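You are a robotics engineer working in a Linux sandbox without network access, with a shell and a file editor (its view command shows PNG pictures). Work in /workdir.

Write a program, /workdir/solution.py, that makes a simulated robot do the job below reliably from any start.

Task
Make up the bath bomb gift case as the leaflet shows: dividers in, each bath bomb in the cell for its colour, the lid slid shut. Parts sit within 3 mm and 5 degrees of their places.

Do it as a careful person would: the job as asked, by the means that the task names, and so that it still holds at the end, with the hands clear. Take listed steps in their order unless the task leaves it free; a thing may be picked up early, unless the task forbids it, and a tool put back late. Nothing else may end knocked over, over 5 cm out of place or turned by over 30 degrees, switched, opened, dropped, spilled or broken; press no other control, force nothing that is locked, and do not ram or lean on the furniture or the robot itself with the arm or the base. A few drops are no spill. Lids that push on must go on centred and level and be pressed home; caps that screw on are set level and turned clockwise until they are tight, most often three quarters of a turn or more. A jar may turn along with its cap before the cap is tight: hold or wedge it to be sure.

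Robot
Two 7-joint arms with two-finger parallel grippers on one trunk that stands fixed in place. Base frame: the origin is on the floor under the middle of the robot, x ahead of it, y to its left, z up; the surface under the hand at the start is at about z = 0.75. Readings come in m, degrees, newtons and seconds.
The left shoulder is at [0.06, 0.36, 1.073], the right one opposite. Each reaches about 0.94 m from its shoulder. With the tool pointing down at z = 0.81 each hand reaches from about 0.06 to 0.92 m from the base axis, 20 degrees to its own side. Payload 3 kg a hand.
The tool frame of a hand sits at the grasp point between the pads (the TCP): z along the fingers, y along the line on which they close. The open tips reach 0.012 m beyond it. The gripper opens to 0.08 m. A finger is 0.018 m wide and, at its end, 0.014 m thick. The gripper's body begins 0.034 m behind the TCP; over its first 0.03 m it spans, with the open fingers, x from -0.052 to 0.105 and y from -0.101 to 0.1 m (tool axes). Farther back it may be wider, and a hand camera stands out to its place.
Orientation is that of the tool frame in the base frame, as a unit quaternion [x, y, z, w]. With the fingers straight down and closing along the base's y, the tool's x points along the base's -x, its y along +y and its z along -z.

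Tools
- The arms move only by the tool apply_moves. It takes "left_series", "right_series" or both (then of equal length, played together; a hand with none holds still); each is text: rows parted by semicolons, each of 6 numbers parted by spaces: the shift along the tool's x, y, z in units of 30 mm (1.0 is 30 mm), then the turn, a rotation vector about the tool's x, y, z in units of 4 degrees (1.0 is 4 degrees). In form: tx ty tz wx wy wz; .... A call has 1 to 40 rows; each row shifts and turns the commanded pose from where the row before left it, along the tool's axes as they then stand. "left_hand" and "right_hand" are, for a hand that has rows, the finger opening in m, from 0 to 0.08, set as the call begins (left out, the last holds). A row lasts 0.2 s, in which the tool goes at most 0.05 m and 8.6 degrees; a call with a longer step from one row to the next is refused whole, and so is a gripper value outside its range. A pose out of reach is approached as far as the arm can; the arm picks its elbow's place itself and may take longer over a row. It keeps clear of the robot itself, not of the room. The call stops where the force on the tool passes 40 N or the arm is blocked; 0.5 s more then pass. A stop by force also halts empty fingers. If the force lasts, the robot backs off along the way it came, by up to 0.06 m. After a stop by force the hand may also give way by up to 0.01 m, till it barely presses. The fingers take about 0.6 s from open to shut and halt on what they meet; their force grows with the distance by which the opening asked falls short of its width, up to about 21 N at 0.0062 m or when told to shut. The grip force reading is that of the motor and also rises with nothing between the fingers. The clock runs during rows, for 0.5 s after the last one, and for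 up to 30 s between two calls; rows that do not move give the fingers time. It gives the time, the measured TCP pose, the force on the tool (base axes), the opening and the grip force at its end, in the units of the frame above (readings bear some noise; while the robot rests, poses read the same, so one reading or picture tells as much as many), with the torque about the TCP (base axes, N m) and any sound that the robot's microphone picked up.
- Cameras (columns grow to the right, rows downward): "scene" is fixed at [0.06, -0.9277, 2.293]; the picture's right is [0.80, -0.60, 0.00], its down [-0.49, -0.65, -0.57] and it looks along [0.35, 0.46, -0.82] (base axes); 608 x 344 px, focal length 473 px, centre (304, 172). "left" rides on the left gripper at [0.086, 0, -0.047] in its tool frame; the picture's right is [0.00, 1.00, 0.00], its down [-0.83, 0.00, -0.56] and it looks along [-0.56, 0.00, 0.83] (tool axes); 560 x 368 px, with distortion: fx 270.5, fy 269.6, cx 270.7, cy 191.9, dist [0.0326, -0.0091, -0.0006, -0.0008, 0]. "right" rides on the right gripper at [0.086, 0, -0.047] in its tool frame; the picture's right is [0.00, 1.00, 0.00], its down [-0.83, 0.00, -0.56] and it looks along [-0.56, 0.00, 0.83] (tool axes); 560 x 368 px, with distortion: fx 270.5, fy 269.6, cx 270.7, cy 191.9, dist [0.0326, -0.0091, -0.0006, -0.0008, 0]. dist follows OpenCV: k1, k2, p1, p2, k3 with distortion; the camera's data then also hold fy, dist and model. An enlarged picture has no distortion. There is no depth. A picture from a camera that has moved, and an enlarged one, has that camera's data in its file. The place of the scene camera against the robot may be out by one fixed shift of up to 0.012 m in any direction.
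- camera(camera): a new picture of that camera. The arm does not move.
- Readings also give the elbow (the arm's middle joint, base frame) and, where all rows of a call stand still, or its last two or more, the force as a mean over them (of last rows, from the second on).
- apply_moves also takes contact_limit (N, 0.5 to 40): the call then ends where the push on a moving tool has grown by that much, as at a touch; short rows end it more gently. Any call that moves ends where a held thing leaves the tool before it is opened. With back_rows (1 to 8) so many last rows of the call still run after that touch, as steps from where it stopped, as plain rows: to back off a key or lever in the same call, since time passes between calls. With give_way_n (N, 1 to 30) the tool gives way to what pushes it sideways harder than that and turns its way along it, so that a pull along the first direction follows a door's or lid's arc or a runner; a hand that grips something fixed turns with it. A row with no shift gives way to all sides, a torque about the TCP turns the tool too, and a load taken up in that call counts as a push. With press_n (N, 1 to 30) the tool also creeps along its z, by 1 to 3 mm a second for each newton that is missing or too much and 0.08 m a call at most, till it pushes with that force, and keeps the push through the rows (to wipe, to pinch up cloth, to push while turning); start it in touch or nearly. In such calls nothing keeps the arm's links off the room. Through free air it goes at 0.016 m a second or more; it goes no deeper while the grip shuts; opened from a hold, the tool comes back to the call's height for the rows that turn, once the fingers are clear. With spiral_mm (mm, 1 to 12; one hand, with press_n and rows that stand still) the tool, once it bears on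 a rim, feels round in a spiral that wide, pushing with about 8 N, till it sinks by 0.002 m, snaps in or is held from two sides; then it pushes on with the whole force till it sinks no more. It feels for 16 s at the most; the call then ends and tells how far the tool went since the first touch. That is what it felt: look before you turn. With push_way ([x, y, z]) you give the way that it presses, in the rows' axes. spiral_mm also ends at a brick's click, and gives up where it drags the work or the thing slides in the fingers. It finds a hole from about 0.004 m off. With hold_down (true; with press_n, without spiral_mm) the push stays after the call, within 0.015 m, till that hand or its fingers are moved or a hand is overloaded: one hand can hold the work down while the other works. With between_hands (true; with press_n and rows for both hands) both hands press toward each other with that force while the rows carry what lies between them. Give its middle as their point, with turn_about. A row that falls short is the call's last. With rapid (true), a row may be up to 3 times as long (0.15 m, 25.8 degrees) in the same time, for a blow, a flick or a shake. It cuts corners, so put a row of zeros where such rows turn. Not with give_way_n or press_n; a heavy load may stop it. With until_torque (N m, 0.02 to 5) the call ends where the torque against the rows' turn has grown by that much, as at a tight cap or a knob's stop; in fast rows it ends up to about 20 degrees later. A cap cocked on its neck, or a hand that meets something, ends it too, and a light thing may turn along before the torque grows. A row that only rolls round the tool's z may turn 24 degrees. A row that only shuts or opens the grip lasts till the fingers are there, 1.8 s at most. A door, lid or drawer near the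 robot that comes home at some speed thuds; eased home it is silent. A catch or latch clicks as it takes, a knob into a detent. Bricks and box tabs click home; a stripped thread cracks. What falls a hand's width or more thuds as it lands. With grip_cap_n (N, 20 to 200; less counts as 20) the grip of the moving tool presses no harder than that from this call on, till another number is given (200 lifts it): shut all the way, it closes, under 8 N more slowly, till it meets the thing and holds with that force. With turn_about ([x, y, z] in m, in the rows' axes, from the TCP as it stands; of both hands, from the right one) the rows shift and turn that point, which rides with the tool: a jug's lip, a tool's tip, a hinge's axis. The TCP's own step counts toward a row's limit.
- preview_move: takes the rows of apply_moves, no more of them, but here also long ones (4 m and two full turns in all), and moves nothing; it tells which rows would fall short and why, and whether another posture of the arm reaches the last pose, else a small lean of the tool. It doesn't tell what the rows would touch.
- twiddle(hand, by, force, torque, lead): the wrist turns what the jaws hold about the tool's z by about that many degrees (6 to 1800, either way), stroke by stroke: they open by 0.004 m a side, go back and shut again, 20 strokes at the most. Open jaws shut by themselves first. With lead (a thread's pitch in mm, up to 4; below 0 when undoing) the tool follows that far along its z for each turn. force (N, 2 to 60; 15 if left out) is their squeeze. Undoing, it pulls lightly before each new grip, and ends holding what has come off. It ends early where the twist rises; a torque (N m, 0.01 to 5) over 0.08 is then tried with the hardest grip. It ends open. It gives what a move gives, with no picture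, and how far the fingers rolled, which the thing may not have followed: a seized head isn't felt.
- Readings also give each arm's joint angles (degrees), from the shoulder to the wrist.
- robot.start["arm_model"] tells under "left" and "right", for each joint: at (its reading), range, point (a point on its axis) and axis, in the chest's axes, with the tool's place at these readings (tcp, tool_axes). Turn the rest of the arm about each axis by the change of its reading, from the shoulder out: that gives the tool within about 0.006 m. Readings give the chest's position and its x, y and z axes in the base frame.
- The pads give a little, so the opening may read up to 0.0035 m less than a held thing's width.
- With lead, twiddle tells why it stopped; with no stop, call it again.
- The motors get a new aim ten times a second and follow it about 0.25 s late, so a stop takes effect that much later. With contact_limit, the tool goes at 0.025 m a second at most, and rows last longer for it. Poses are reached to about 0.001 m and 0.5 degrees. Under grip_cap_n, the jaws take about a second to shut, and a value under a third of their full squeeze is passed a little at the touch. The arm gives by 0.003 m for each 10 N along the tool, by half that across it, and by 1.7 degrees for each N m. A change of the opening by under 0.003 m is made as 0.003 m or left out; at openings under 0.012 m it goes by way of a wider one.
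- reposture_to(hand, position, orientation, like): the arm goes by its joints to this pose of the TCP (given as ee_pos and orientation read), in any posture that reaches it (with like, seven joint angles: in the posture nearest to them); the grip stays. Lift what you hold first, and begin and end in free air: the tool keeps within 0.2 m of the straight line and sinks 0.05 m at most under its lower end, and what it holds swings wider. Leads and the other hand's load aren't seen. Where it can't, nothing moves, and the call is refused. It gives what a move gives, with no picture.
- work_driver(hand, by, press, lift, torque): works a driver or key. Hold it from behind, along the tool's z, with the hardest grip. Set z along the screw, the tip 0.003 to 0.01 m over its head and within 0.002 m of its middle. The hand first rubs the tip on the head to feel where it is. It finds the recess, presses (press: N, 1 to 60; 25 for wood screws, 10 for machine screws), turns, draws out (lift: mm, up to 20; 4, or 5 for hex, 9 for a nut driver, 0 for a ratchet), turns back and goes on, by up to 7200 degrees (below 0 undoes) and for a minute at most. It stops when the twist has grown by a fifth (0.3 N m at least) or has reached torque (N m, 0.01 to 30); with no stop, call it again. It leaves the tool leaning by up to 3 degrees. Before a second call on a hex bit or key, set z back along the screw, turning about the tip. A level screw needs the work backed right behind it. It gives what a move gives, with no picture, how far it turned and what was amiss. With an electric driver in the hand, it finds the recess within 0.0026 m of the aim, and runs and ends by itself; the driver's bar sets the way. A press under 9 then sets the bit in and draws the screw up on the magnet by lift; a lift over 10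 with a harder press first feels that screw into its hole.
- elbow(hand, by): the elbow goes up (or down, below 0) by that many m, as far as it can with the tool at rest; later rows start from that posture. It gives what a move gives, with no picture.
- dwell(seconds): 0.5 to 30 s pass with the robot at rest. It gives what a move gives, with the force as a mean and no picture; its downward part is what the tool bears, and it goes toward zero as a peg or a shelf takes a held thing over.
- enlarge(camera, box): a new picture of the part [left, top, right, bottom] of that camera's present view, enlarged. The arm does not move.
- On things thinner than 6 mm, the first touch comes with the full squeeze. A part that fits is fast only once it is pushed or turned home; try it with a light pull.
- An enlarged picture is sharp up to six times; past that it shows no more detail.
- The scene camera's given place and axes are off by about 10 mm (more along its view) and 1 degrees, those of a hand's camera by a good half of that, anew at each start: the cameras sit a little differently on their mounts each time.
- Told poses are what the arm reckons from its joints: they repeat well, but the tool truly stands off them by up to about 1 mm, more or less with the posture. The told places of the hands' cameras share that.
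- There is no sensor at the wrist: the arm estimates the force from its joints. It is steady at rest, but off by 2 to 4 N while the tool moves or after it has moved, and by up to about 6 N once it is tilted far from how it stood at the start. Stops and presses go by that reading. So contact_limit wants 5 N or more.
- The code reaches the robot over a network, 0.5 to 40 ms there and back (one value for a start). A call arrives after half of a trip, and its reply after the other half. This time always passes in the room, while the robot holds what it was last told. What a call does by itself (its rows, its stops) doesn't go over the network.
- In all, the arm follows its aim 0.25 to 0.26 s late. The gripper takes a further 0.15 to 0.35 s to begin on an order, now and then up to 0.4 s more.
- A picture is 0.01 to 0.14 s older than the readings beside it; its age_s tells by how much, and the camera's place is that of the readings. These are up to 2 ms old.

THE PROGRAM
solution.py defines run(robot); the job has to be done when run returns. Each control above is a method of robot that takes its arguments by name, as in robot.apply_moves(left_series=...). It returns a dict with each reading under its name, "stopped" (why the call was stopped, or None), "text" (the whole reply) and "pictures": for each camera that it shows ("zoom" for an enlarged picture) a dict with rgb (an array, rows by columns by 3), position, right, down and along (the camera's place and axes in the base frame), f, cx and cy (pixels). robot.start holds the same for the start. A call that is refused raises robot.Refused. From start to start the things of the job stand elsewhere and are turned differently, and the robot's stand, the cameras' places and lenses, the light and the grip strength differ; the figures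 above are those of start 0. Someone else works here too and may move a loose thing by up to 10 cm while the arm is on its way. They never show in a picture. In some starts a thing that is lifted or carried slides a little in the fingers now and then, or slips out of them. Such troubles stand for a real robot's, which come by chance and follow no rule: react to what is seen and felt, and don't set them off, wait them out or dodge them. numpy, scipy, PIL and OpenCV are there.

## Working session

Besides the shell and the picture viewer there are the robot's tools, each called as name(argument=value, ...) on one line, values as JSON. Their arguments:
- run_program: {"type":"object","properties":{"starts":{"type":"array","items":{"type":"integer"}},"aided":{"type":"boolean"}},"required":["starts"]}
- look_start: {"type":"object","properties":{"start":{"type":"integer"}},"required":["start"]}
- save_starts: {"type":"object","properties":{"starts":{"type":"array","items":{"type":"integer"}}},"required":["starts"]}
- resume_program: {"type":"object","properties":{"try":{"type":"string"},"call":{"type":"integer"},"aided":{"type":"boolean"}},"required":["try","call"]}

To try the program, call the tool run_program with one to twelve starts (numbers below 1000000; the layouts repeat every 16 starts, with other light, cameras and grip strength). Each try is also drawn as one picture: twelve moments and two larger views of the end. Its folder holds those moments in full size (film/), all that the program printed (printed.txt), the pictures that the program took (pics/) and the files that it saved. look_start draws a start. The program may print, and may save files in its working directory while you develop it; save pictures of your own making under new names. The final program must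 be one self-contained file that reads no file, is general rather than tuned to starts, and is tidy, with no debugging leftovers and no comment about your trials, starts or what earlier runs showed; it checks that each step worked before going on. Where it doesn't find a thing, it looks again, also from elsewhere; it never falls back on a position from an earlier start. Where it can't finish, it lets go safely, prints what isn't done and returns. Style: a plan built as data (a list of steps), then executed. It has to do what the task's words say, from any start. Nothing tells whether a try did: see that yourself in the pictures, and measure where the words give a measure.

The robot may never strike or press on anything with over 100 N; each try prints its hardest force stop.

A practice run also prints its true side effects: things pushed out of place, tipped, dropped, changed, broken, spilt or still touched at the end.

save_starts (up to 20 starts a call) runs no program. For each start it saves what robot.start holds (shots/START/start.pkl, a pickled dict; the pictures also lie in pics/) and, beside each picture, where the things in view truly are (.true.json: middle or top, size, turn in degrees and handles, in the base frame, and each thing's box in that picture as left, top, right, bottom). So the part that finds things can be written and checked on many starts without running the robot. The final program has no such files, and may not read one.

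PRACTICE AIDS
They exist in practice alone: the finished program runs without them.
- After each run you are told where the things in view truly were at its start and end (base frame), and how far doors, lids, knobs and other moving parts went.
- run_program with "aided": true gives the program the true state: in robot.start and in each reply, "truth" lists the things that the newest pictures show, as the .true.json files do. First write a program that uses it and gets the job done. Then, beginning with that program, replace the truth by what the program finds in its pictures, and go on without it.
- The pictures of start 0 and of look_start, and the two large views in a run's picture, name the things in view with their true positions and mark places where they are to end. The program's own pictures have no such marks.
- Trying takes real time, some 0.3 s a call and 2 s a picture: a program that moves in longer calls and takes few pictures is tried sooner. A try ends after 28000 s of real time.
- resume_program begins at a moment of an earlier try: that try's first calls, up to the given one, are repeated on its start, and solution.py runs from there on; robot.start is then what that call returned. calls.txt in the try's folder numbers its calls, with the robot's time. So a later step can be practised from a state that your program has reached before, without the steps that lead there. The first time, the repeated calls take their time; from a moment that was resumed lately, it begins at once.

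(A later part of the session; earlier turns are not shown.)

run_program(starts=[57,58,59,60,61,62,63,64,65,66,67,68], aided=true)

```text
start 57: the program ran to its end; ended at 585 s after 435 calls; force stops 0; side effects: none; picture: runs/028_start57/film.png
truly, at the start (base frame, m): wooden gift case middle [0.761, 0.091, 0.781], turned -84.0 degrees; long divider middle [0.815, 0.35, 0.77], turned -92.0 degrees; short divider middle [0.871, 0.348, 0.77], turned -92.0 degrees; long divider middle [0.787, 0.351, 0.77], turned -92.0 degrees; short divider middle [0.843, 0.349, 0.77], turned -92.0 degrees; pink bath bomb middle [0.625, -0.13, 0.78], turned -85.0 degrees; pink bath bomb middle [0.631, -0.195, 0.78], turned -85.0 degrees; yellow bath bomb middle [0.637, -0.261, 0.78], turned -85.0 degrees; blue bath bomb middle [0.691, -0.124, 0.78], turned -85.0 degrees; yellow bath bomb middle [0.697, -0.189, 0.78], turned -85.0 degrees; pink bath bomb middle [0.703, -0.255, 0.78], turned -85.0 degrees; blue bath bomb middle [0.757, -0.118, 0.78], turned -85.0 degrees; blue bath bomb middle [0.763, -0.184, 0.78], turned -85.0 degrees; yellow bath bomb middle [0.708, -0.367, 0.772], turned 83.0 degrees; sliding lid middle [0.671, 0.358, 0.782], turned -92.0 degrees; white kit tray middle [0.697, -0.189, 0.759], turned -85.0 degrees
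truly, at the end (base frame, m): wooden gift case middle [0.643, 0.091, 0.781], turned -90.0 degrees; long divider middle [0.615, 0.091, 0.771], turned -90.0 degrees; short divider middle [0.642, 0.122, 0.771], turned 0.0 degrees; long divider middle [0.671, 0.091, 0.771], turned -90.0 degrees; short divider middle [0.643, 0.06, 0.771], turned 0.0 degrees; pink bath bomb middle [0.699, 0.091, 0.777], turned -60.0 degrees; pink bath bomb middle [0.586, 0.153, 0.777], turned -56.0 degrees; yellow bath bomb middle [0.586, 0.09, 0.777], turned -84.0 degrees; blue bath bomb middle [0.643, 0.091, 0.777], turned -60.0 degrees; yellow bath bomb middle [0.642, 0.154, 0.777], turned -84.0 degrees; pink bath bomb middle [0.643, 0.029, 0.777], turned -60.0 degrees; blue bath bomb middle [0.699, 0.153, 0.777], turned -66.0 degrees; blue bath bomb middle [0.587, 0.028, 0.777], turned -84.0 degrees; yellow bath bomb middle [0.699, 0.029, 0.777], turned 83.0 degrees; sliding lid middle [0.642, 0.092, 0.813], turned -90.0 degrees; grey kit tray middle [0.697, 0.353, 0.761], turned -92.0 degrees
fit the near long divider: the load slid in the fingers
fit the right short divider: the load slid in the fingers

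start 58: the program ran to its end; ended at 977 s after 744 calls; force stops 0; side effects: none; picture: runs/028_start58/film.png
truly, at the start (base frame, m): wooden gift case middle [0.802, -0.096, 0.781], turned -92.0 degrees; long divider middle [0.869, 0.165, 0.77], turned -90.0 degrees; short divider middle [0.925, 0.165, 0.77], turned -90.0 degrees; long divider middle [0.841, 0.165, 0.77], turned -90.0 degrees; short divider middle [0.897, 0.165, 0.77], turned -90.0 degrees; pink bath bomb middle [0.648, -0.281, 0.78], turned -89.0 degrees; pink bath bomb middle [0.649, -0.347, 0.78], turned -89.0 degrees; yellow bath bomb middle [0.651, -0.413, 0.78], turned -89.0 degrees; blue bath bomb middle [0.714, -0.28, 0.78], turned -89.0 degrees; yellow bath bomb middle [0.715, -0.346, 0.78], turned -89.0 degrees; pink bath bomb middle [0.725, -0.493, 0.772], turned -154.0 degrees; blue bath bomb middle [0.78, -0.278, 0.78], turned -89.0 degrees; blue bath bomb middle [0.781, -0.344, 0.78], turned -89.0 degrees; yellow bath bomb middle [0.849, -0.512, 0.772], turned 169.0 degrees; sliding lid middle [0.725, 0.168, 0.782], turned -90.0 degrees; white kit tray middle [0.715, -0.346, 0.759], turned -89.0 degrees
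truly, at the end (base frame, m): wooden gift case middle [0.674, -0.096, 0.781], turned -90.0 degrees; long divider middle [0.646, -0.096, 0.771], turned -90.0 degrees; short divider middle [0.674, -0.064, 0.771], turned 0.0 degrees; long divider middle [0.703, -0.095, 0.771], turned -90.0 degrees; short divider middle [0.675, -0.127, 0.771], turned 0.0 degrees; pink bath bomb middle [0.73, -0.096, 0.777], turned -56.0 degrees; pink bath bomb middle [0.618, -0.033, 0.777], turned -57.0 degrees; yellow bath bomb middle [0.618, -0.096, 0.777], turned -88.0 degrees; blue bath bomb middle [0.674, -0.096, 0.777], turned -66.0 degrees; yellow bath bomb middle [0.672, -0.035, 0.777], turned -87.0 degrees; pink bath bomb middle [0.676, -0.158, 0.777], turned -153.0 degrees; blue bath bomb middle [0.729, -0.034, 0.777], turned -61.0 degrees; blue bath bomb middle [0.619, -0.158, 0.777], turned -88.0 degrees; yellow bath bomb middle [0.732, -0.158, 0.777], turned 170.0 degrees; sliding lid middle [0.623, 0.167, 0.782], turned -90.0 degrees; white kit tray middle [0.715, -0.345, 0.759], turned -88.0 degrees
check all the cells: the bombs do not all lie in the middle of their cells
check all the cells: the bombs do not all lie in the middle of their cells
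check all the cells: the bombs do not all lie in the middle of their cells
check all the cells: the bombs do not all lie in the middle of their cells
check all the cells: the bombs do not all lie in the middle of their cells
Not done: check all the cells; slide the lid shut; push the tray back

start 59: the program ran to its end; ended at 456 s after 350 calls; force stops 0; side effects: none; picture: runs/028_start59/film.png
truly, at the start (base frame, m): wooden gift case middle [0.596, 0.107, 0.781], turned -84.0 degrees; long divider middle [0.669, 0.365, 0.77], turned -90.0 degrees; short divider middle [0.725, 0.365, 0.77], turned -90.0 degrees; long divider middle [0.641, 0.365, 0.77], turned -90.0 degrees; short divider middle [0.697, 0.365, 0.77], turned -90.0 degrees; pink bath bomb middle [0.479, -0.084, 0.78], turned -90.0 degrees; pink bath bomb middle [0.479, -0.15, 0.78], turned -90.0 degrees; yellow bath bomb middle [0.479, -0.216, 0.78], turned -90.0 degrees; blue bath bomb middle [0.545, -0.084, 0.78], turned -90.0 degrees; yellow bath bomb middle [0.545, -0.15, 0.78], turned -90.0 degrees; pink bath bomb middle [0.545, -0.216, 0.78], turned -90.0 degrees; blue bath bomb middle [0.611, -0.084, 0.78], turned -90.0 degrees; blue bath bomb middle [0.611, -0.15, 0.78], turned -90.0 degrees; yellow bath bomb middle [0.639, -0.302, 0.772], turned 48.0 degrees; sliding lid middle [0.525, 0.367, 0.782], turned -90.0 degrees; white kit tray middle [0.545, -0.15, 0.759], turned -90.0 degrees
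truly, at the end (base frame, m): wooden gift case middle [0.596, 0.107, 0.781], turned -84.0 degrees; long divider middle [0.568, 0.104, 0.771], turned -84.0 degrees; short divider middle [0.592, 0.138, 0.771], turned 7.0 degrees; long divider middle [0.624, 0.11, 0.771], turned -84.0 degrees; short divider middle [0.599, 0.076, 0.771], turned 6.0 degrees; pink bath bomb middle [0.652, 0.114, 0.777], turned -114.0 degrees; pink bath bomb middle [0.532, 0.164, 0.777], turned -53.0 degrees; yellow bath bomb middle [0.54, 0.1, 0.777], turned -83.0 degrees; blue bath bomb middle [0.646, 0.176, 0.777], turned -134.0 degrees; yellow bath bomb middle [0.588, 0.17, 0.777], turned -83.0 degrees; pink bath bomb middle [0.604, 0.045, 0.777], turned -54.0 degrees; blue bath bomb middle [0.596, 0.107, 0.777], turned -144.0 degrees; blue bath bomb middle [0.547, 0.039, 0.777], turned -83.0 degrees; yellow bath bomb middle [0.659, 0.051, 0.777], turned 55.0 degrees; sliding lid middle [0.595, 0.108, 0.813], turned -84.0 degrees; grey kit tray middle [0.55, 0.365, 0.761], turned -90.0 degrees

start 60: the program ran to its end; ended at 562 s after 426 calls; force stops 0; side effects: none; picture: runs/028_start60/film.png
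truly, at the start (base frame, m): wooden gift case middle [0.707, 0.049, 0.781], turned -93.0 degrees; long divider middle [0.769, 0.315, 0.77], turned -90.0 degrees; short divider middle [0.825, 0.315, 0.77], turned -90.0 degrees; long divider middle [0.741, 0.315, 0.77], turned -90.0 degrees; short divider middle [0.797, 0.315, 0.77], turned -90.0 degrees; pink bath bomb middle [0.588, -0.124, 0.78], turned -90.0 degrees; pink bath bomb middle [0.587, -0.19, 0.78], turned -90.0 degrees; yellow bath bomb middle [0.587, -0.256, 0.78], turned -90.0 degrees; blue bath bomb middle [0.654, -0.124, 0.78], turned -90.0 degrees; yellow bath bomb middle [0.718, -0.37, 0.772], turned 145.0 degrees; pink bath bomb middle [0.619, -0.344, 0.772], turned 100.0 degrees; blue bath bomb middle [0.72, -0.125, 0.78], turned -90.0 degrees; blue bath bomb middle [0.719, -0.191, 0.78], turned -90.0 degrees; yellow bath bomb middle [0.719, -0.257, 0.78], turned -90.0 degrees; sliding lid middle [0.625, 0.318, 0.782], turned -90.0 degrees; grey kit tray middle [0.685, 0.315, 0.761], turned -90.0 degrees
truly, at the end (base frame, m): wooden gift case middle [0.67, 0.05, 0.781], turned -90.0 degrees; long divider middle [0.642, 0.05, 0.771], turned -90.0 degrees; short divider middle [0.67, 0.081, 0.771], turned 0.0 degrees; long divider middle [0.698, 0.05, 0.771], turned -90.0 degrees; short divider middle [0.67, 0.019, 0.771], turned 0.0 degrees; pink bath bomb middle [0.726, 0.05, 0.777], turned -124.0 degrees; pink bath bomb middle [0.614, 0.113, 0.777], turned -61.0 degrees; yellow bath bomb middle [0.614, 0.049, 0.777], turned -89.0 degrees; blue bath bomb middle [0.669, 0.05, 0.777], turned -90.0 degrees; yellow bath bomb middle [0.728, -0.013, 0.777], turned 145.0 degrees; pink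 bath bomb middle [0.67, -0.013, 0.777], turned 100.0 degrees; blue bath bomb middle [0.727, 0.111, 0.777], turned -64.0 degrees; blue bath bomb middle [0.613, -0.013, 0.777], turned -89.0 degrees; yellow bath bomb middle [0.671, 0.113, 0.777], turned -90.0 degrees; sliding lid middle [0.67, 0.051, 0.813], turned -90.0 degrees; grey kit tray middle [0.651, 0.315, 0.761], turned -89.0 degrees
slide the lid shut: the lid is not shut

start 61: the program ran to its end; ended at 435 s after 333 calls; force stops 0; side effects: none; picture: runs/028_start61/film.png
truly, at the start (base frame, m): wooden gift case middle [0.59, 0.109, 0.781], turned -89.0 degrees; long divider middle [0.665, 0.368, 0.77], turned -89.0 degrees; short divider middle [0.721, 0.369, 0.77], turned -89.0 degrees; long divider middle [0.637, 0.367, 0.77], turned -89.0 degrees; short divider middle [0.693, 0.368, 0.77], turned -89.0 degrees; pink bath bomb middle [0.478, -0.07, 0.78], turned -88.0 degrees; pink bath bomb middle [0.48, -0.136, 0.78], turned -88.0 degrees; yellow bath bomb middle [0.482, -0.202, 0.78], turned -88.0 degrees; blue bath bomb middle [0.544, -0.068, 0.78], turned -88.0 degrees; yellow bath bomb middle [0.511, -0.302, 0.772], turned -73.0 degrees; pink bath bomb middle [0.548, -0.2, 0.78], turned -88.0 degrees; blue bath bomb middle [0.61, -0.066, 0.78], turned -88.0 degrees; blue bath bomb middle [0.612, -0.132, 0.78], turned -88.0 degrees; yellow bath bomb middle [0.608, -0.318, 0.772], turned -43.0 degrees; sliding lid middle [0.521, 0.367, 0.782], turned -89.0 degrees; white kit tray middle [0.546, -0.134, 0.759], turned -88.0 degrees
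truly, at the end (base frame, m): wooden gift case middle [0.59, 0.11, 0.781], turned -89.0 degrees; long divider middle [0.562, 0.11, 0.771], turned -89.0 degrees; short divider middle [0.59, 0.142, 0.771], turned 1.0 degrees; long divider middle [0.618, 0.11, 0.771], turned -89.0 degrees; short divider middle [0.591, 0.079, 0.771], turned 1.0 degrees; pink bath bomb middle [0.647, 0.11, 0.777], turned -58.0 degrees; pink bath bomb middle [0.533, 0.172, 0.777], turned -53.0 degrees; yellow bath bomb middle [0.59, 0.172, 0.777], turned -87.0 degrees; blue bath bomb middle [0.647, 0.173, 0.777], turned -87.0 degrees; yellow bath bomb middle [0.534, 0.109, 0.777], turned -72.0 degrees; pink bath bomb middle [0.59, 0.047, 0.777], turned -82.0 degrees; blue bath bomb middle [0.59, 0.11, 0.777], turned -62.0 degrees; blue bath bomb middle [0.533, 0.047, 0.777], turned -88.0 degrees; yellow bath bomb middle [0.649, 0.048, 0.777], turned -43.0 degrees; sliding lid middle [0.589, 0.111, 0.813], turned -89.0 degrees; grey kit tray middle [0.547, 0.366, 0.761], turned -89.0 degrees

start 62: the program ran to its end; ended at 483 s after 377 calls; force stops 0; side effects: none; picture: runs/028_start62/film.png
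truly, at the start (base frame, m): wooden gift case middle [0.732, -0.101, 0.781], turned -98.0 degrees; long divider middle [0.766, 0.183, 0.77], turned -88.0 degrees; short divider middle [0.822, 0.184, 0.77], turned -88.0 degrees; long divider middle [0.738, 0.182, 0.77], turned -88.0 degrees; short divider middle [0.794, 0.183, 0.77], turned -88.0 degrees; pink bath bomb middle [0.565, -0.306, 0.78], turned -92.0 degrees; pink bath bomb middle [0.562, -0.372, 0.78], turned -92.0 degrees; yellow bath bomb middle [0.56, -0.438, 0.78], turned -92.0 degrees; blue bath bomb middle [0.631, -0.309, 0.78], turned -92.0 degrees; yellow bath bomb middle [0.667, -0.571, 0.772], turned -166.0 degrees; pink bath bomb middle [0.626, -0.44, 0.78], turned -92.0 degrees; blue bath bomb middle [0.697, -0.311, 0.78], turned -92.0 degrees; blue bath bomb middle [0.694, -0.377, 0.78], turned -92.0 degrees; yellow bath bomb middle [0.692, -0.443, 0.78], turned -92.0 degrees; sliding lid middle [0.622, 0.181, 0.782], turned -88.0 degrees; white kit tray middle [0.628, -0.374, 0.759], turned -92.0 degrees
truly, at the end (base frame, m): wooden gift case middle [0.67, -0.102, 0.781], turned -90.0 degrees; long divider middle [0.642, -0.102, 0.771], turned -90.0 degrees; short divider middle [0.67, -0.07, 0.771], turned 0.0 degrees; long divider middle [0.699, -0.102, 0.771], turned -90.0 degrees; short divider middle [0.67, -0.133, 0.771], turned 0.0 degrees; pink bath bomb middle [0.727, -0.102, 0.777], turned -123.0 degrees; pink bath bomb middle [0.614, -0.039, 0.777], turned -122.0 degrees; yellow bath bomb middle [0.614, -0.101, 0.777], turned -92.0 degrees; blue bath bomb middle [0.727, -0.039, 0.777], turned -92.0 degrees; yellow bath bomb middle [0.728, -0.164, 0.777], turned -166.0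 degrees; pink bath bomb middle [0.671, -0.164, 0.777], turned -92.0 degrees; blue bath bomb middle [0.671, -0.102, 0.777], turned -122.0 degrees; blue bath bomb middle [0.614, -0.164, 0.777], turned -122.0 degrees; yellow bath bomb middle [0.671, -0.04, 0.777], turned -92.0 degrees; sliding lid middle [0.671, -0.101, 0.813], turned -90.0 degrees; white kit tray middle [0.628, -0.373, 0.759], turned -92.0 degrees

start 63: the program ran to its end; ended at 454 s after 347 calls; force stops 0; side effects: none; picture: runs/028_start63/film.png
truly, at the start (base frame, m): wooden gift case middle [0.71, -0.096, 0.781], turned -93.0 degrees; long divider middle [0.768, 0.198, 0.77], turned -87.0 degrees; short divider middle [0.824, 0.201, 0.77], turned -87.0 degrees; long divider middle [0.74, 0.196, 0.77], turned -87.0 degrees; short divider middle [0.796, 0.199, 0.77], turned -87.0 degrees; pink bath bomb middle [0.562, -0.279, 0.78], turned -86.0 degrees; pink bath bomb middle [0.567, -0.345, 0.78], turned -86.0 degrees; yellow bath bomb middle [0.572, -0.41, 0.78], turned -86.0 degrees; blue bath bomb middle [0.628, -0.274, 0.78], turned -86.0 degrees; yellow bath bomb middle [0.619, -0.503, 0.772], turned 127.0 degrees; pink bath bomb middle [0.638, -0.405, 0.78], turned -86.0 degrees; blue bath bomb middle [0.694, -0.269, 0.78], turned -86.0 degrees; blue bath bomb middle [0.699, -0.334, 0.78], turned -86.0 degrees; yellow bath bomb middle [0.749, -0.509, 0.772], turned -70.0 degrees; sliding lid middle [0.624, 0.191, 0.782], turned -87.0 degrees; grey kit tray middle [0.684, 0.193, 0.761], turned -87.0 degrees
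truly, at the end (base frame, m): wooden gift case middle [0.673, -0.098, 0.781], turned -90.0 degrees; long divider middle [0.644, -0.098, 0.771], turned -90.0 degrees; short divider middle [0.673, -0.066, 0.771], turned 0.0 degrees; long divider middle [0.701, -0.097, 0.771], turned -90.0 degrees; short divider middle [0.673, -0.129, 0.771], turned 0.0 degrees; pink bath bomb middle [0.73, -0.097, 0.777], turned -116.0 degrees; pink bath bomb middle [0.617, -0.036, 0.777], turned -60.0 degrees; yellow bath bomb middle [0.672, -0.034, 0.777], turned -86.0 degrees; blue bath bomb middle [0.729, -0.034, 0.777], turned -86.0 degrees; yellow bath bomb middle [0.616, -0.098, 0.777], turned 126.0 degrees; pink bath bomb middle [0.673, -0.159, 0.777], turned -85.0 degrees; blue bath bomb middle [0.673, -0.097, 0.777], turned -66.0 degrees; blue bath bomb middle [0.617, -0.16, 0.777], turned -86.0 degrees; yellow bath bomb middle [0.73, -0.16, 0.777], turned -70.0 degrees; sliding lid middle [0.672, -0.096, 0.813], turned -90.0 degrees; white kit tray middle [0.633, -0.338, 0.759], turned -86.0 degrees

start 64: the program ran to its end; ended at 484 s after 366 calls; force stops 0; side effects: none; picture: runs/028_start64/film.png
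truly, at the start (base frame, m): wooden gift case middle [0.753, -0.115, 0.781], turned -90.0 degrees; long divider middle [0.769, 0.165, 0.77], turned -90.0 degrees; short divider middle [0.825, 0.165, 0.77], turned -90.0 degrees; long divider middle [0.741, 0.165, 0.77], turned -90.0 degrees; short divider middle [0.797, 0.165, 0.77], turned -90.0 degrees; pink bath bomb middle [0.584, -0.283, 0.78], turned -90.0 degrees; pink bath bomb middle [0.584, -0.349, 0.78], turned -90.0 degrees; yellow bath bomb middle [0.584, -0.415, 0.78], turned -90.0 degrees; blue bath bomb middle [0.65, -0.283, 0.78], turned -90.0 degrees; yellow bath bomb middle [0.65, -0.349, 0.78], turned -90.0 degrees; pink bath bomb middle [0.65, -0.415, 0.78], turned -90.0 degrees; blue bath bomb middle [0.716, -0.284, 0.78], turned -90.0 degrees; blue bath bomb middle [0.716, -0.416, 0.78], turned 153.0 degrees; yellow bath bomb middle [0.689, -0.521, 0.772], turned 134.0 degrees; sliding lid middle [0.625, 0.167, 0.782], turned -90.0 degrees; white kit tray middle [0.65, -0.349, 0.759], turned -90.0 degrees
truly, at the end (base frame, m): wooden gift case middle [0.661, -0.115, 0.781], turned -90.0 degrees; long divider middle [0.633, -0.115, 0.771], turned -90.0 degrees; short divider middle [0.662, -0.083, 0.771], turned 0.0 degrees; long divider middle [0.69, -0.115, 0.771], turned -90.0 degrees; short divider middle [0.661, -0.146, 0.771], turned 0.0 degrees; pink bath bomb middle [0.717, -0.114, 0.777], turned -115.0 degrees; pink bath bomb middle [0.605, -0.052, 0.777], turned -120.0 degrees; yellow bath bomb middle [0.603, -0.114, 0.777], turned -90.0 degrees; blue bath bomb middle [0.661, -0.114, 0.777], turned -119.0 degrees; yellow bath bomb middle [0.661, -0.051, 0.777], turned -90.0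 degrees; pink bath bomb middle [0.662, -0.176, 0.777], turned -60.0 degrees; blue bath bomb middle [0.717, -0.052, 0.777], turned -90.0 degrees; blue bath bomb middle [0.604, -0.177, 0.777], turned 153.0 degrees; yellow bath bomb middle [0.717, -0.176, 0.777], turned 135.0 degrees; sliding lid middle [0.662, -0.113, 0.813], turned -90.0 degrees; white kit tray middle [0.65, -0.349, 0.759], turned -90.0 degrees

start 65: the program ran to its end; ended at 618 s after 462 calls; force stops 0; side effects: none; picture: runs/028_start65/film.png
truly, at the start (base frame, m): wooden gift case middle [0.662, 0.093, 0.781], turned -92.0 degrees; long divider middle [0.715, 0.358, 0.77], turned -93.0 degrees; short divider middle [0.771, 0.355, 0.77], turned -93.0 degrees; long divider middle [0.687, 0.359, 0.77], turned -93.0 degrees; short divider middle [0.743, 0.357, 0.77], turned -93.0 degrees; pink bath bomb middle [0.513, -0.076, 0.78], turned -92.0 degrees; pink bath bomb middle [0.511, -0.142, 0.78], turned -92.0 degrees; yellow bath bomb middle [0.508, -0.207, 0.78], turned -92.0 degrees; blue bath bomb middle [0.579, -0.078, 0.78], turned -92.0 degrees; yellow bath bomb middle [0.576, -0.144, 0.78], turned -92.0 degrees; pink bath bomb middle [0.567, -0.289, 0.772], turned -28.0 degrees; blue bath bomb middle [0.645, -0.081, 0.78], turned -92.0 degrees; blue bath bomb middle [0.642, -0.147, 0.78], turned -92.0 degrees; yellow bath bomb middle [0.64, -0.213, 0.78], turned -92.0 degrees; sliding lid middle [0.572, 0.367, 0.782], turned -93.0 degrees; white kit tray middle [0.576, -0.144, 0.759], turned -92.0 degrees
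truly, at the end (base frame, m): wooden gift case middle [0.639, 0.094, 0.781], turned -90.0 degrees; long divider middle [0.611, 0.093, 0.771], turned -90.0 degrees; short divider middle [0.639, 0.125, 0.771], turned 0.0 degrees; long divider middle [0.667, 0.094, 0.771], turned -90.0 degrees; short divider middle [0.64, 0.062, 0.771], turned 0.0 degrees; pink bath bomb middle [0.696, 0.094, 0.777], turned -117.0 degrees; pink bath bomb middle [0.584, 0.156, 0.777], turned -127.0 degrees; yellow bath bomb middle [0.696, 0.031, 0.777], turned -92.0 degrees; blue bath bomb middle [0.696, 0.156, 0.777], turned -142.0 degrees; yellow bath bomb middle [0.639, 0.156, 0.777], turned -92.0 degrees; pink bath bomb middle [0.639, 0.031, 0.777], turned -28.0 degrees; blue bath bomb middle [0.64, 0.094, 0.777], turned -67.0 degrees; blue bath bomb middle [0.583, 0.031, 0.777], turned -57.0 degrees; yellow bath bomb middle [0.583, 0.094, 0.777], turned -92.0 degrees; sliding lid middle [0.538, 0.367, 0.782], turned -92.0 degrees; grey kit tray middle [0.598, 0.362, 0.761], turned -92.0 degrees
put a yellow bomb in cell (0, 1): the bomb is not in its cell
check all the cells: no yellow bomb was found
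check all the cells: no yellow bomb was found
check all the cells: no yellow bomb was found
check all the cells: no yellow bomb was found
check all the cells: no yellow bomb was found
Not done: check all the cells; slide the lid shut; push the tray back

start 66: the program ran to its end; ended at 436 s after 329 calls; force stops 0; side effects: none; picture: runs/028_start66/film.png
truly, at the start (base frame, m): wooden gift case middle [0.76, 0.016, 0.781], turned -88.0 degrees; long divider middle [0.769, 0.265, 0.77], turned -90.0 degrees; short divider middle [0.825, 0.265, 0.77], turned -90.0 degrees; long divider middle [0.741, 0.265, 0.77], turned -90.0 degrees; short divider middle [0.797, 0.265, 0.77], turned -90.0 degrees; pink bath bomb middle [0.603, -0.178, 0.78], turned -89.0 degrees; pink bath bomb middle [0.605, -0.244, 0.78], turned -89.0 degrees; yellow bath bomb middle [0.606, -0.31, 0.78], turned -89.0 degrees; blue bath bomb middle [0.669, -0.177, 0.78], turned -89.0 degrees; yellow bath bomb middle [0.616, -0.412, 0.772], turned 32.0 degrees; pink bath bomb middle [0.734, -0.409, 0.772], turned -75.0 degrees; blue bath bomb middle [0.735, -0.175, 0.78], turned -89.0 degrees; blue bath bomb middle [0.737, -0.241, 0.78], turned -89.0 degrees; yellow bath bomb middle [0.738, -0.307, 0.78], turned -89.0 degrees; sliding lid middle [0.625, 0.268, 0.782], turned -90.0 degrees; grey kit tray middle [0.685, 0.265, 0.761], turned -90.0 degrees
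truly, at the end (base frame, m): wooden gift case middle [0.692, 0.016, 0.781], turned -90.0 degrees; long divider middle [0.665, 0.016, 0.771], turned -90.0 degrees; short divider middle [0.693, 0.047, 0.771], turned 0.0 degrees; long divider middle [0.721, 0.016, 0.771], turned -90.0 degrees; short divider middle [0.692, -0.015, 0.771], turned 0.0 degrees; pink bath bomb middle [0.749, 0.016, 0.777], turned -119.0 degrees; pink bath bomb middle [0.636, 0.079, 0.777], turned -54.0 degrees; yellow bath bomb middle [0.636, 0.016, 0.777], turned -89.0 degrees; blue bath bomb middle [0.693, 0.017, 0.777], turned -139.0 degrees; yellow bath bomb middle [0.749, -0.046, 0.777], turned 31.0 degrees; pink bath bomb middle [0.692, -0.045, 0.777], turned -75.0 degrees; blue bath bomb middle [0.75, 0.079, 0.777], turned -144.0 degrees; blue bath bomb middle [0.637, -0.047, 0.777], turned -63.0 degrees; yellow bath bomb middle [0.693, 0.079, 0.777], turned -88.0 degrees; sliding lid middle [0.693, 0.017, 0.813], turned -90.0 degrees; grey kit tray middle [0.65, 0.265, 0.761], turned -90.0 degrees

start 67: the program ran to its end; ended at 485 s after 375 calls; force stops 0; side effects: none; picture: runs/028_start67/film.png
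truly, at the start (base frame, m): wooden gift case middle [0.7, 0.05, 0.781], turned -90.0 degrees; long divider middle [0.763, 0.339, 0.77], turned -81.0 degrees; short divider middle [0.818, 0.348, 0.77], turned -81.0 degrees; long divider middle [0.735, 0.334, 0.77], turned -81.0 degrees; short divider middle [0.791, 0.343, 0.77], turned -81.0 degrees; pink bath bomb middle [0.562, -0.115, 0.78], turned -95.0 degrees; pink bath bomb middle [0.556, -0.181, 0.78], turned -95.0 degrees; yellow bath bomb middle [0.549, -0.247, 0.78], turned -95.0 degrees; blue bath bomb middle [0.627, -0.121, 0.78], turned -95.0 degrees; yellow bath bomb middle [0.621, -0.187, 0.78], turned -95.0 degrees; pink bath bomb middle [0.618, -0.338, 0.772], turned -9.0 degrees; blue bath bomb middle [0.693, -0.127, 0.78], turned -95.0 degrees; blue bath bomb middle [0.687, -0.193, 0.78], turned -95.0 degrees; yellow bath bomb middle [0.681, -0.259, 0.78], turned -95.0 degrees; sliding lid middle [0.621, 0.318, 0.782], turned -81.0 degrees; white kit tray middle [0.621, -0.187, 0.759], turned -95.0 degrees
truly, at the end (base frame, m): wooden gift case middle [0.67, 0.049, 0.781], turned -90.0 degrees; long divider middle [0.641, 0.049, 0.771], turned -90.0 degrees; short divider middle [0.67, 0.081, 0.771], turned 0.0 degrees; long divider middle [0.698, 0.05, 0.771], turned -90.0 degrees; short divider middle [0.669, 0.018, 0.771], turned 0.0 degrees; pink bath bomb middle [0.726, 0.05, 0.777], turned -121.0 degrees; pink bath bomb middle [0.613, 0.112, 0.777], turned -119.0 degrees; yellow bath bomb middle [0.726, -0.013, 0.777], turned -95.0 degrees; blue bath bomb middle [0.669, 0.05, 0.777], turned -120.0 degrees; yellow bath bomb middle [0.67, 0.112, 0.777], turned -95.0 degrees; pink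 bath bomb middle [0.67, -0.013, 0.777], turned -9.0 degrees; blue bath bomb middle [0.725, 0.112, 0.777], turned -120.0 degrees; blue bath bomb middle [0.615, -0.013, 0.777], turned -120.0 degrees; yellow bath bomb middle [0.613, 0.049, 0.777], turned -95.0 degrees; sliding lid middle [0.669, 0.051, 0.813], turned -90.0 degrees; grey kit tray middle [0.646, 0.324, 0.761], turned -81.0 degrees

start 68: the program ran to its end; ended at 489 s after 387 calls; force stops 0; side effects: none; picture: runs/028_start68/film.png
truly, at the start (base frame, m): wooden gift case middle [0.727, 0.113, 0.781], turned -105.0 degrees; long divider middle [0.776, 0.397, 0.77], turned -91.0 degrees; short divider middle [0.832, 0.396, 0.77], turned -91.0 degrees; long divider middle [0.748, 0.398, 0.77], turned -91.0 degrees; short divider middle [0.804, 0.396, 0.77], turned -91.0 degrees; pink bath bomb middle [0.591, -0.081, 0.78], turned -87.0 degrees; pink bath bomb middle [0.595, -0.147, 0.78], turned -87.0 degrees; yellow bath bomb middle [0.599, -0.212, 0.78], turned -87.0 degrees; blue bath bomb middle [0.657, -0.077, 0.78], turned -87.0 degrees; yellow bath bomb middle [0.629, -0.312, 0.772], turned 105.0 degrees; pink bath bomb middle [0.665, -0.208, 0.78], turned -87.0 degrees; blue bath bomb middle [0.723, -0.073, 0.78], turned -87.0 degrees; blue bath bomb middle [0.727, -0.139, 0.78], turned -87.0 degrees; yellow bath bomb middle [0.748, -0.31, 0.772], turned -159.0 degrees; sliding lid middle [0.632, 0.403, 0.782], turned -91.0 degrees; white kit tray middle [0.661, -0.143, 0.759], turned -87.0 degrees
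truly, at the end (base frame, m): wooden gift case middle [0.62, 0.113, 0.781], turned -90.0 degrees; long divider middle [0.592, 0.113, 0.771], turned -90.0 degrees; short divider middle [0.619, 0.144, 0.771], turned 0.0 degrees; long divider middle [0.648, 0.113, 0.771], turned -90.0 degrees; short divider middle [0.62, 0.081, 0.771], turned 0.0 degrees; pink bath bomb middle [0.677, 0.112, 0.777], turned -116.0 degrees; pink bath bomb middle [0.563, 0.175, 0.777], turned -56.0 degrees; yellow bath bomb middle [0.62, 0.176, 0.777], turned -87.0 degrees; blue bath bomb middle [0.62, 0.113, 0.777], turned -87.0 degrees; yellow bath bomb middle [0.563, 0.112, 0.777], turned 105.0 degrees; pink bath bomb middle [0.62, 0.05, 0.777], turned -86.0 degrees; blue bath bomb middle [0.677, 0.176, 0.777], turned -61.0 degrees; blue bath bomb middle [0.563, 0.051, 0.777], turned -87.0 degrees; yellow bath bomb middle [0.676, 0.051, 0.777], turned -159.0 degrees; sliding lid middle [0.619, 0.114, 0.813], turned -90.0 degrees; grey kit tray middle [0.656, 0.399, 0.761], turned -91.0 degrees
```

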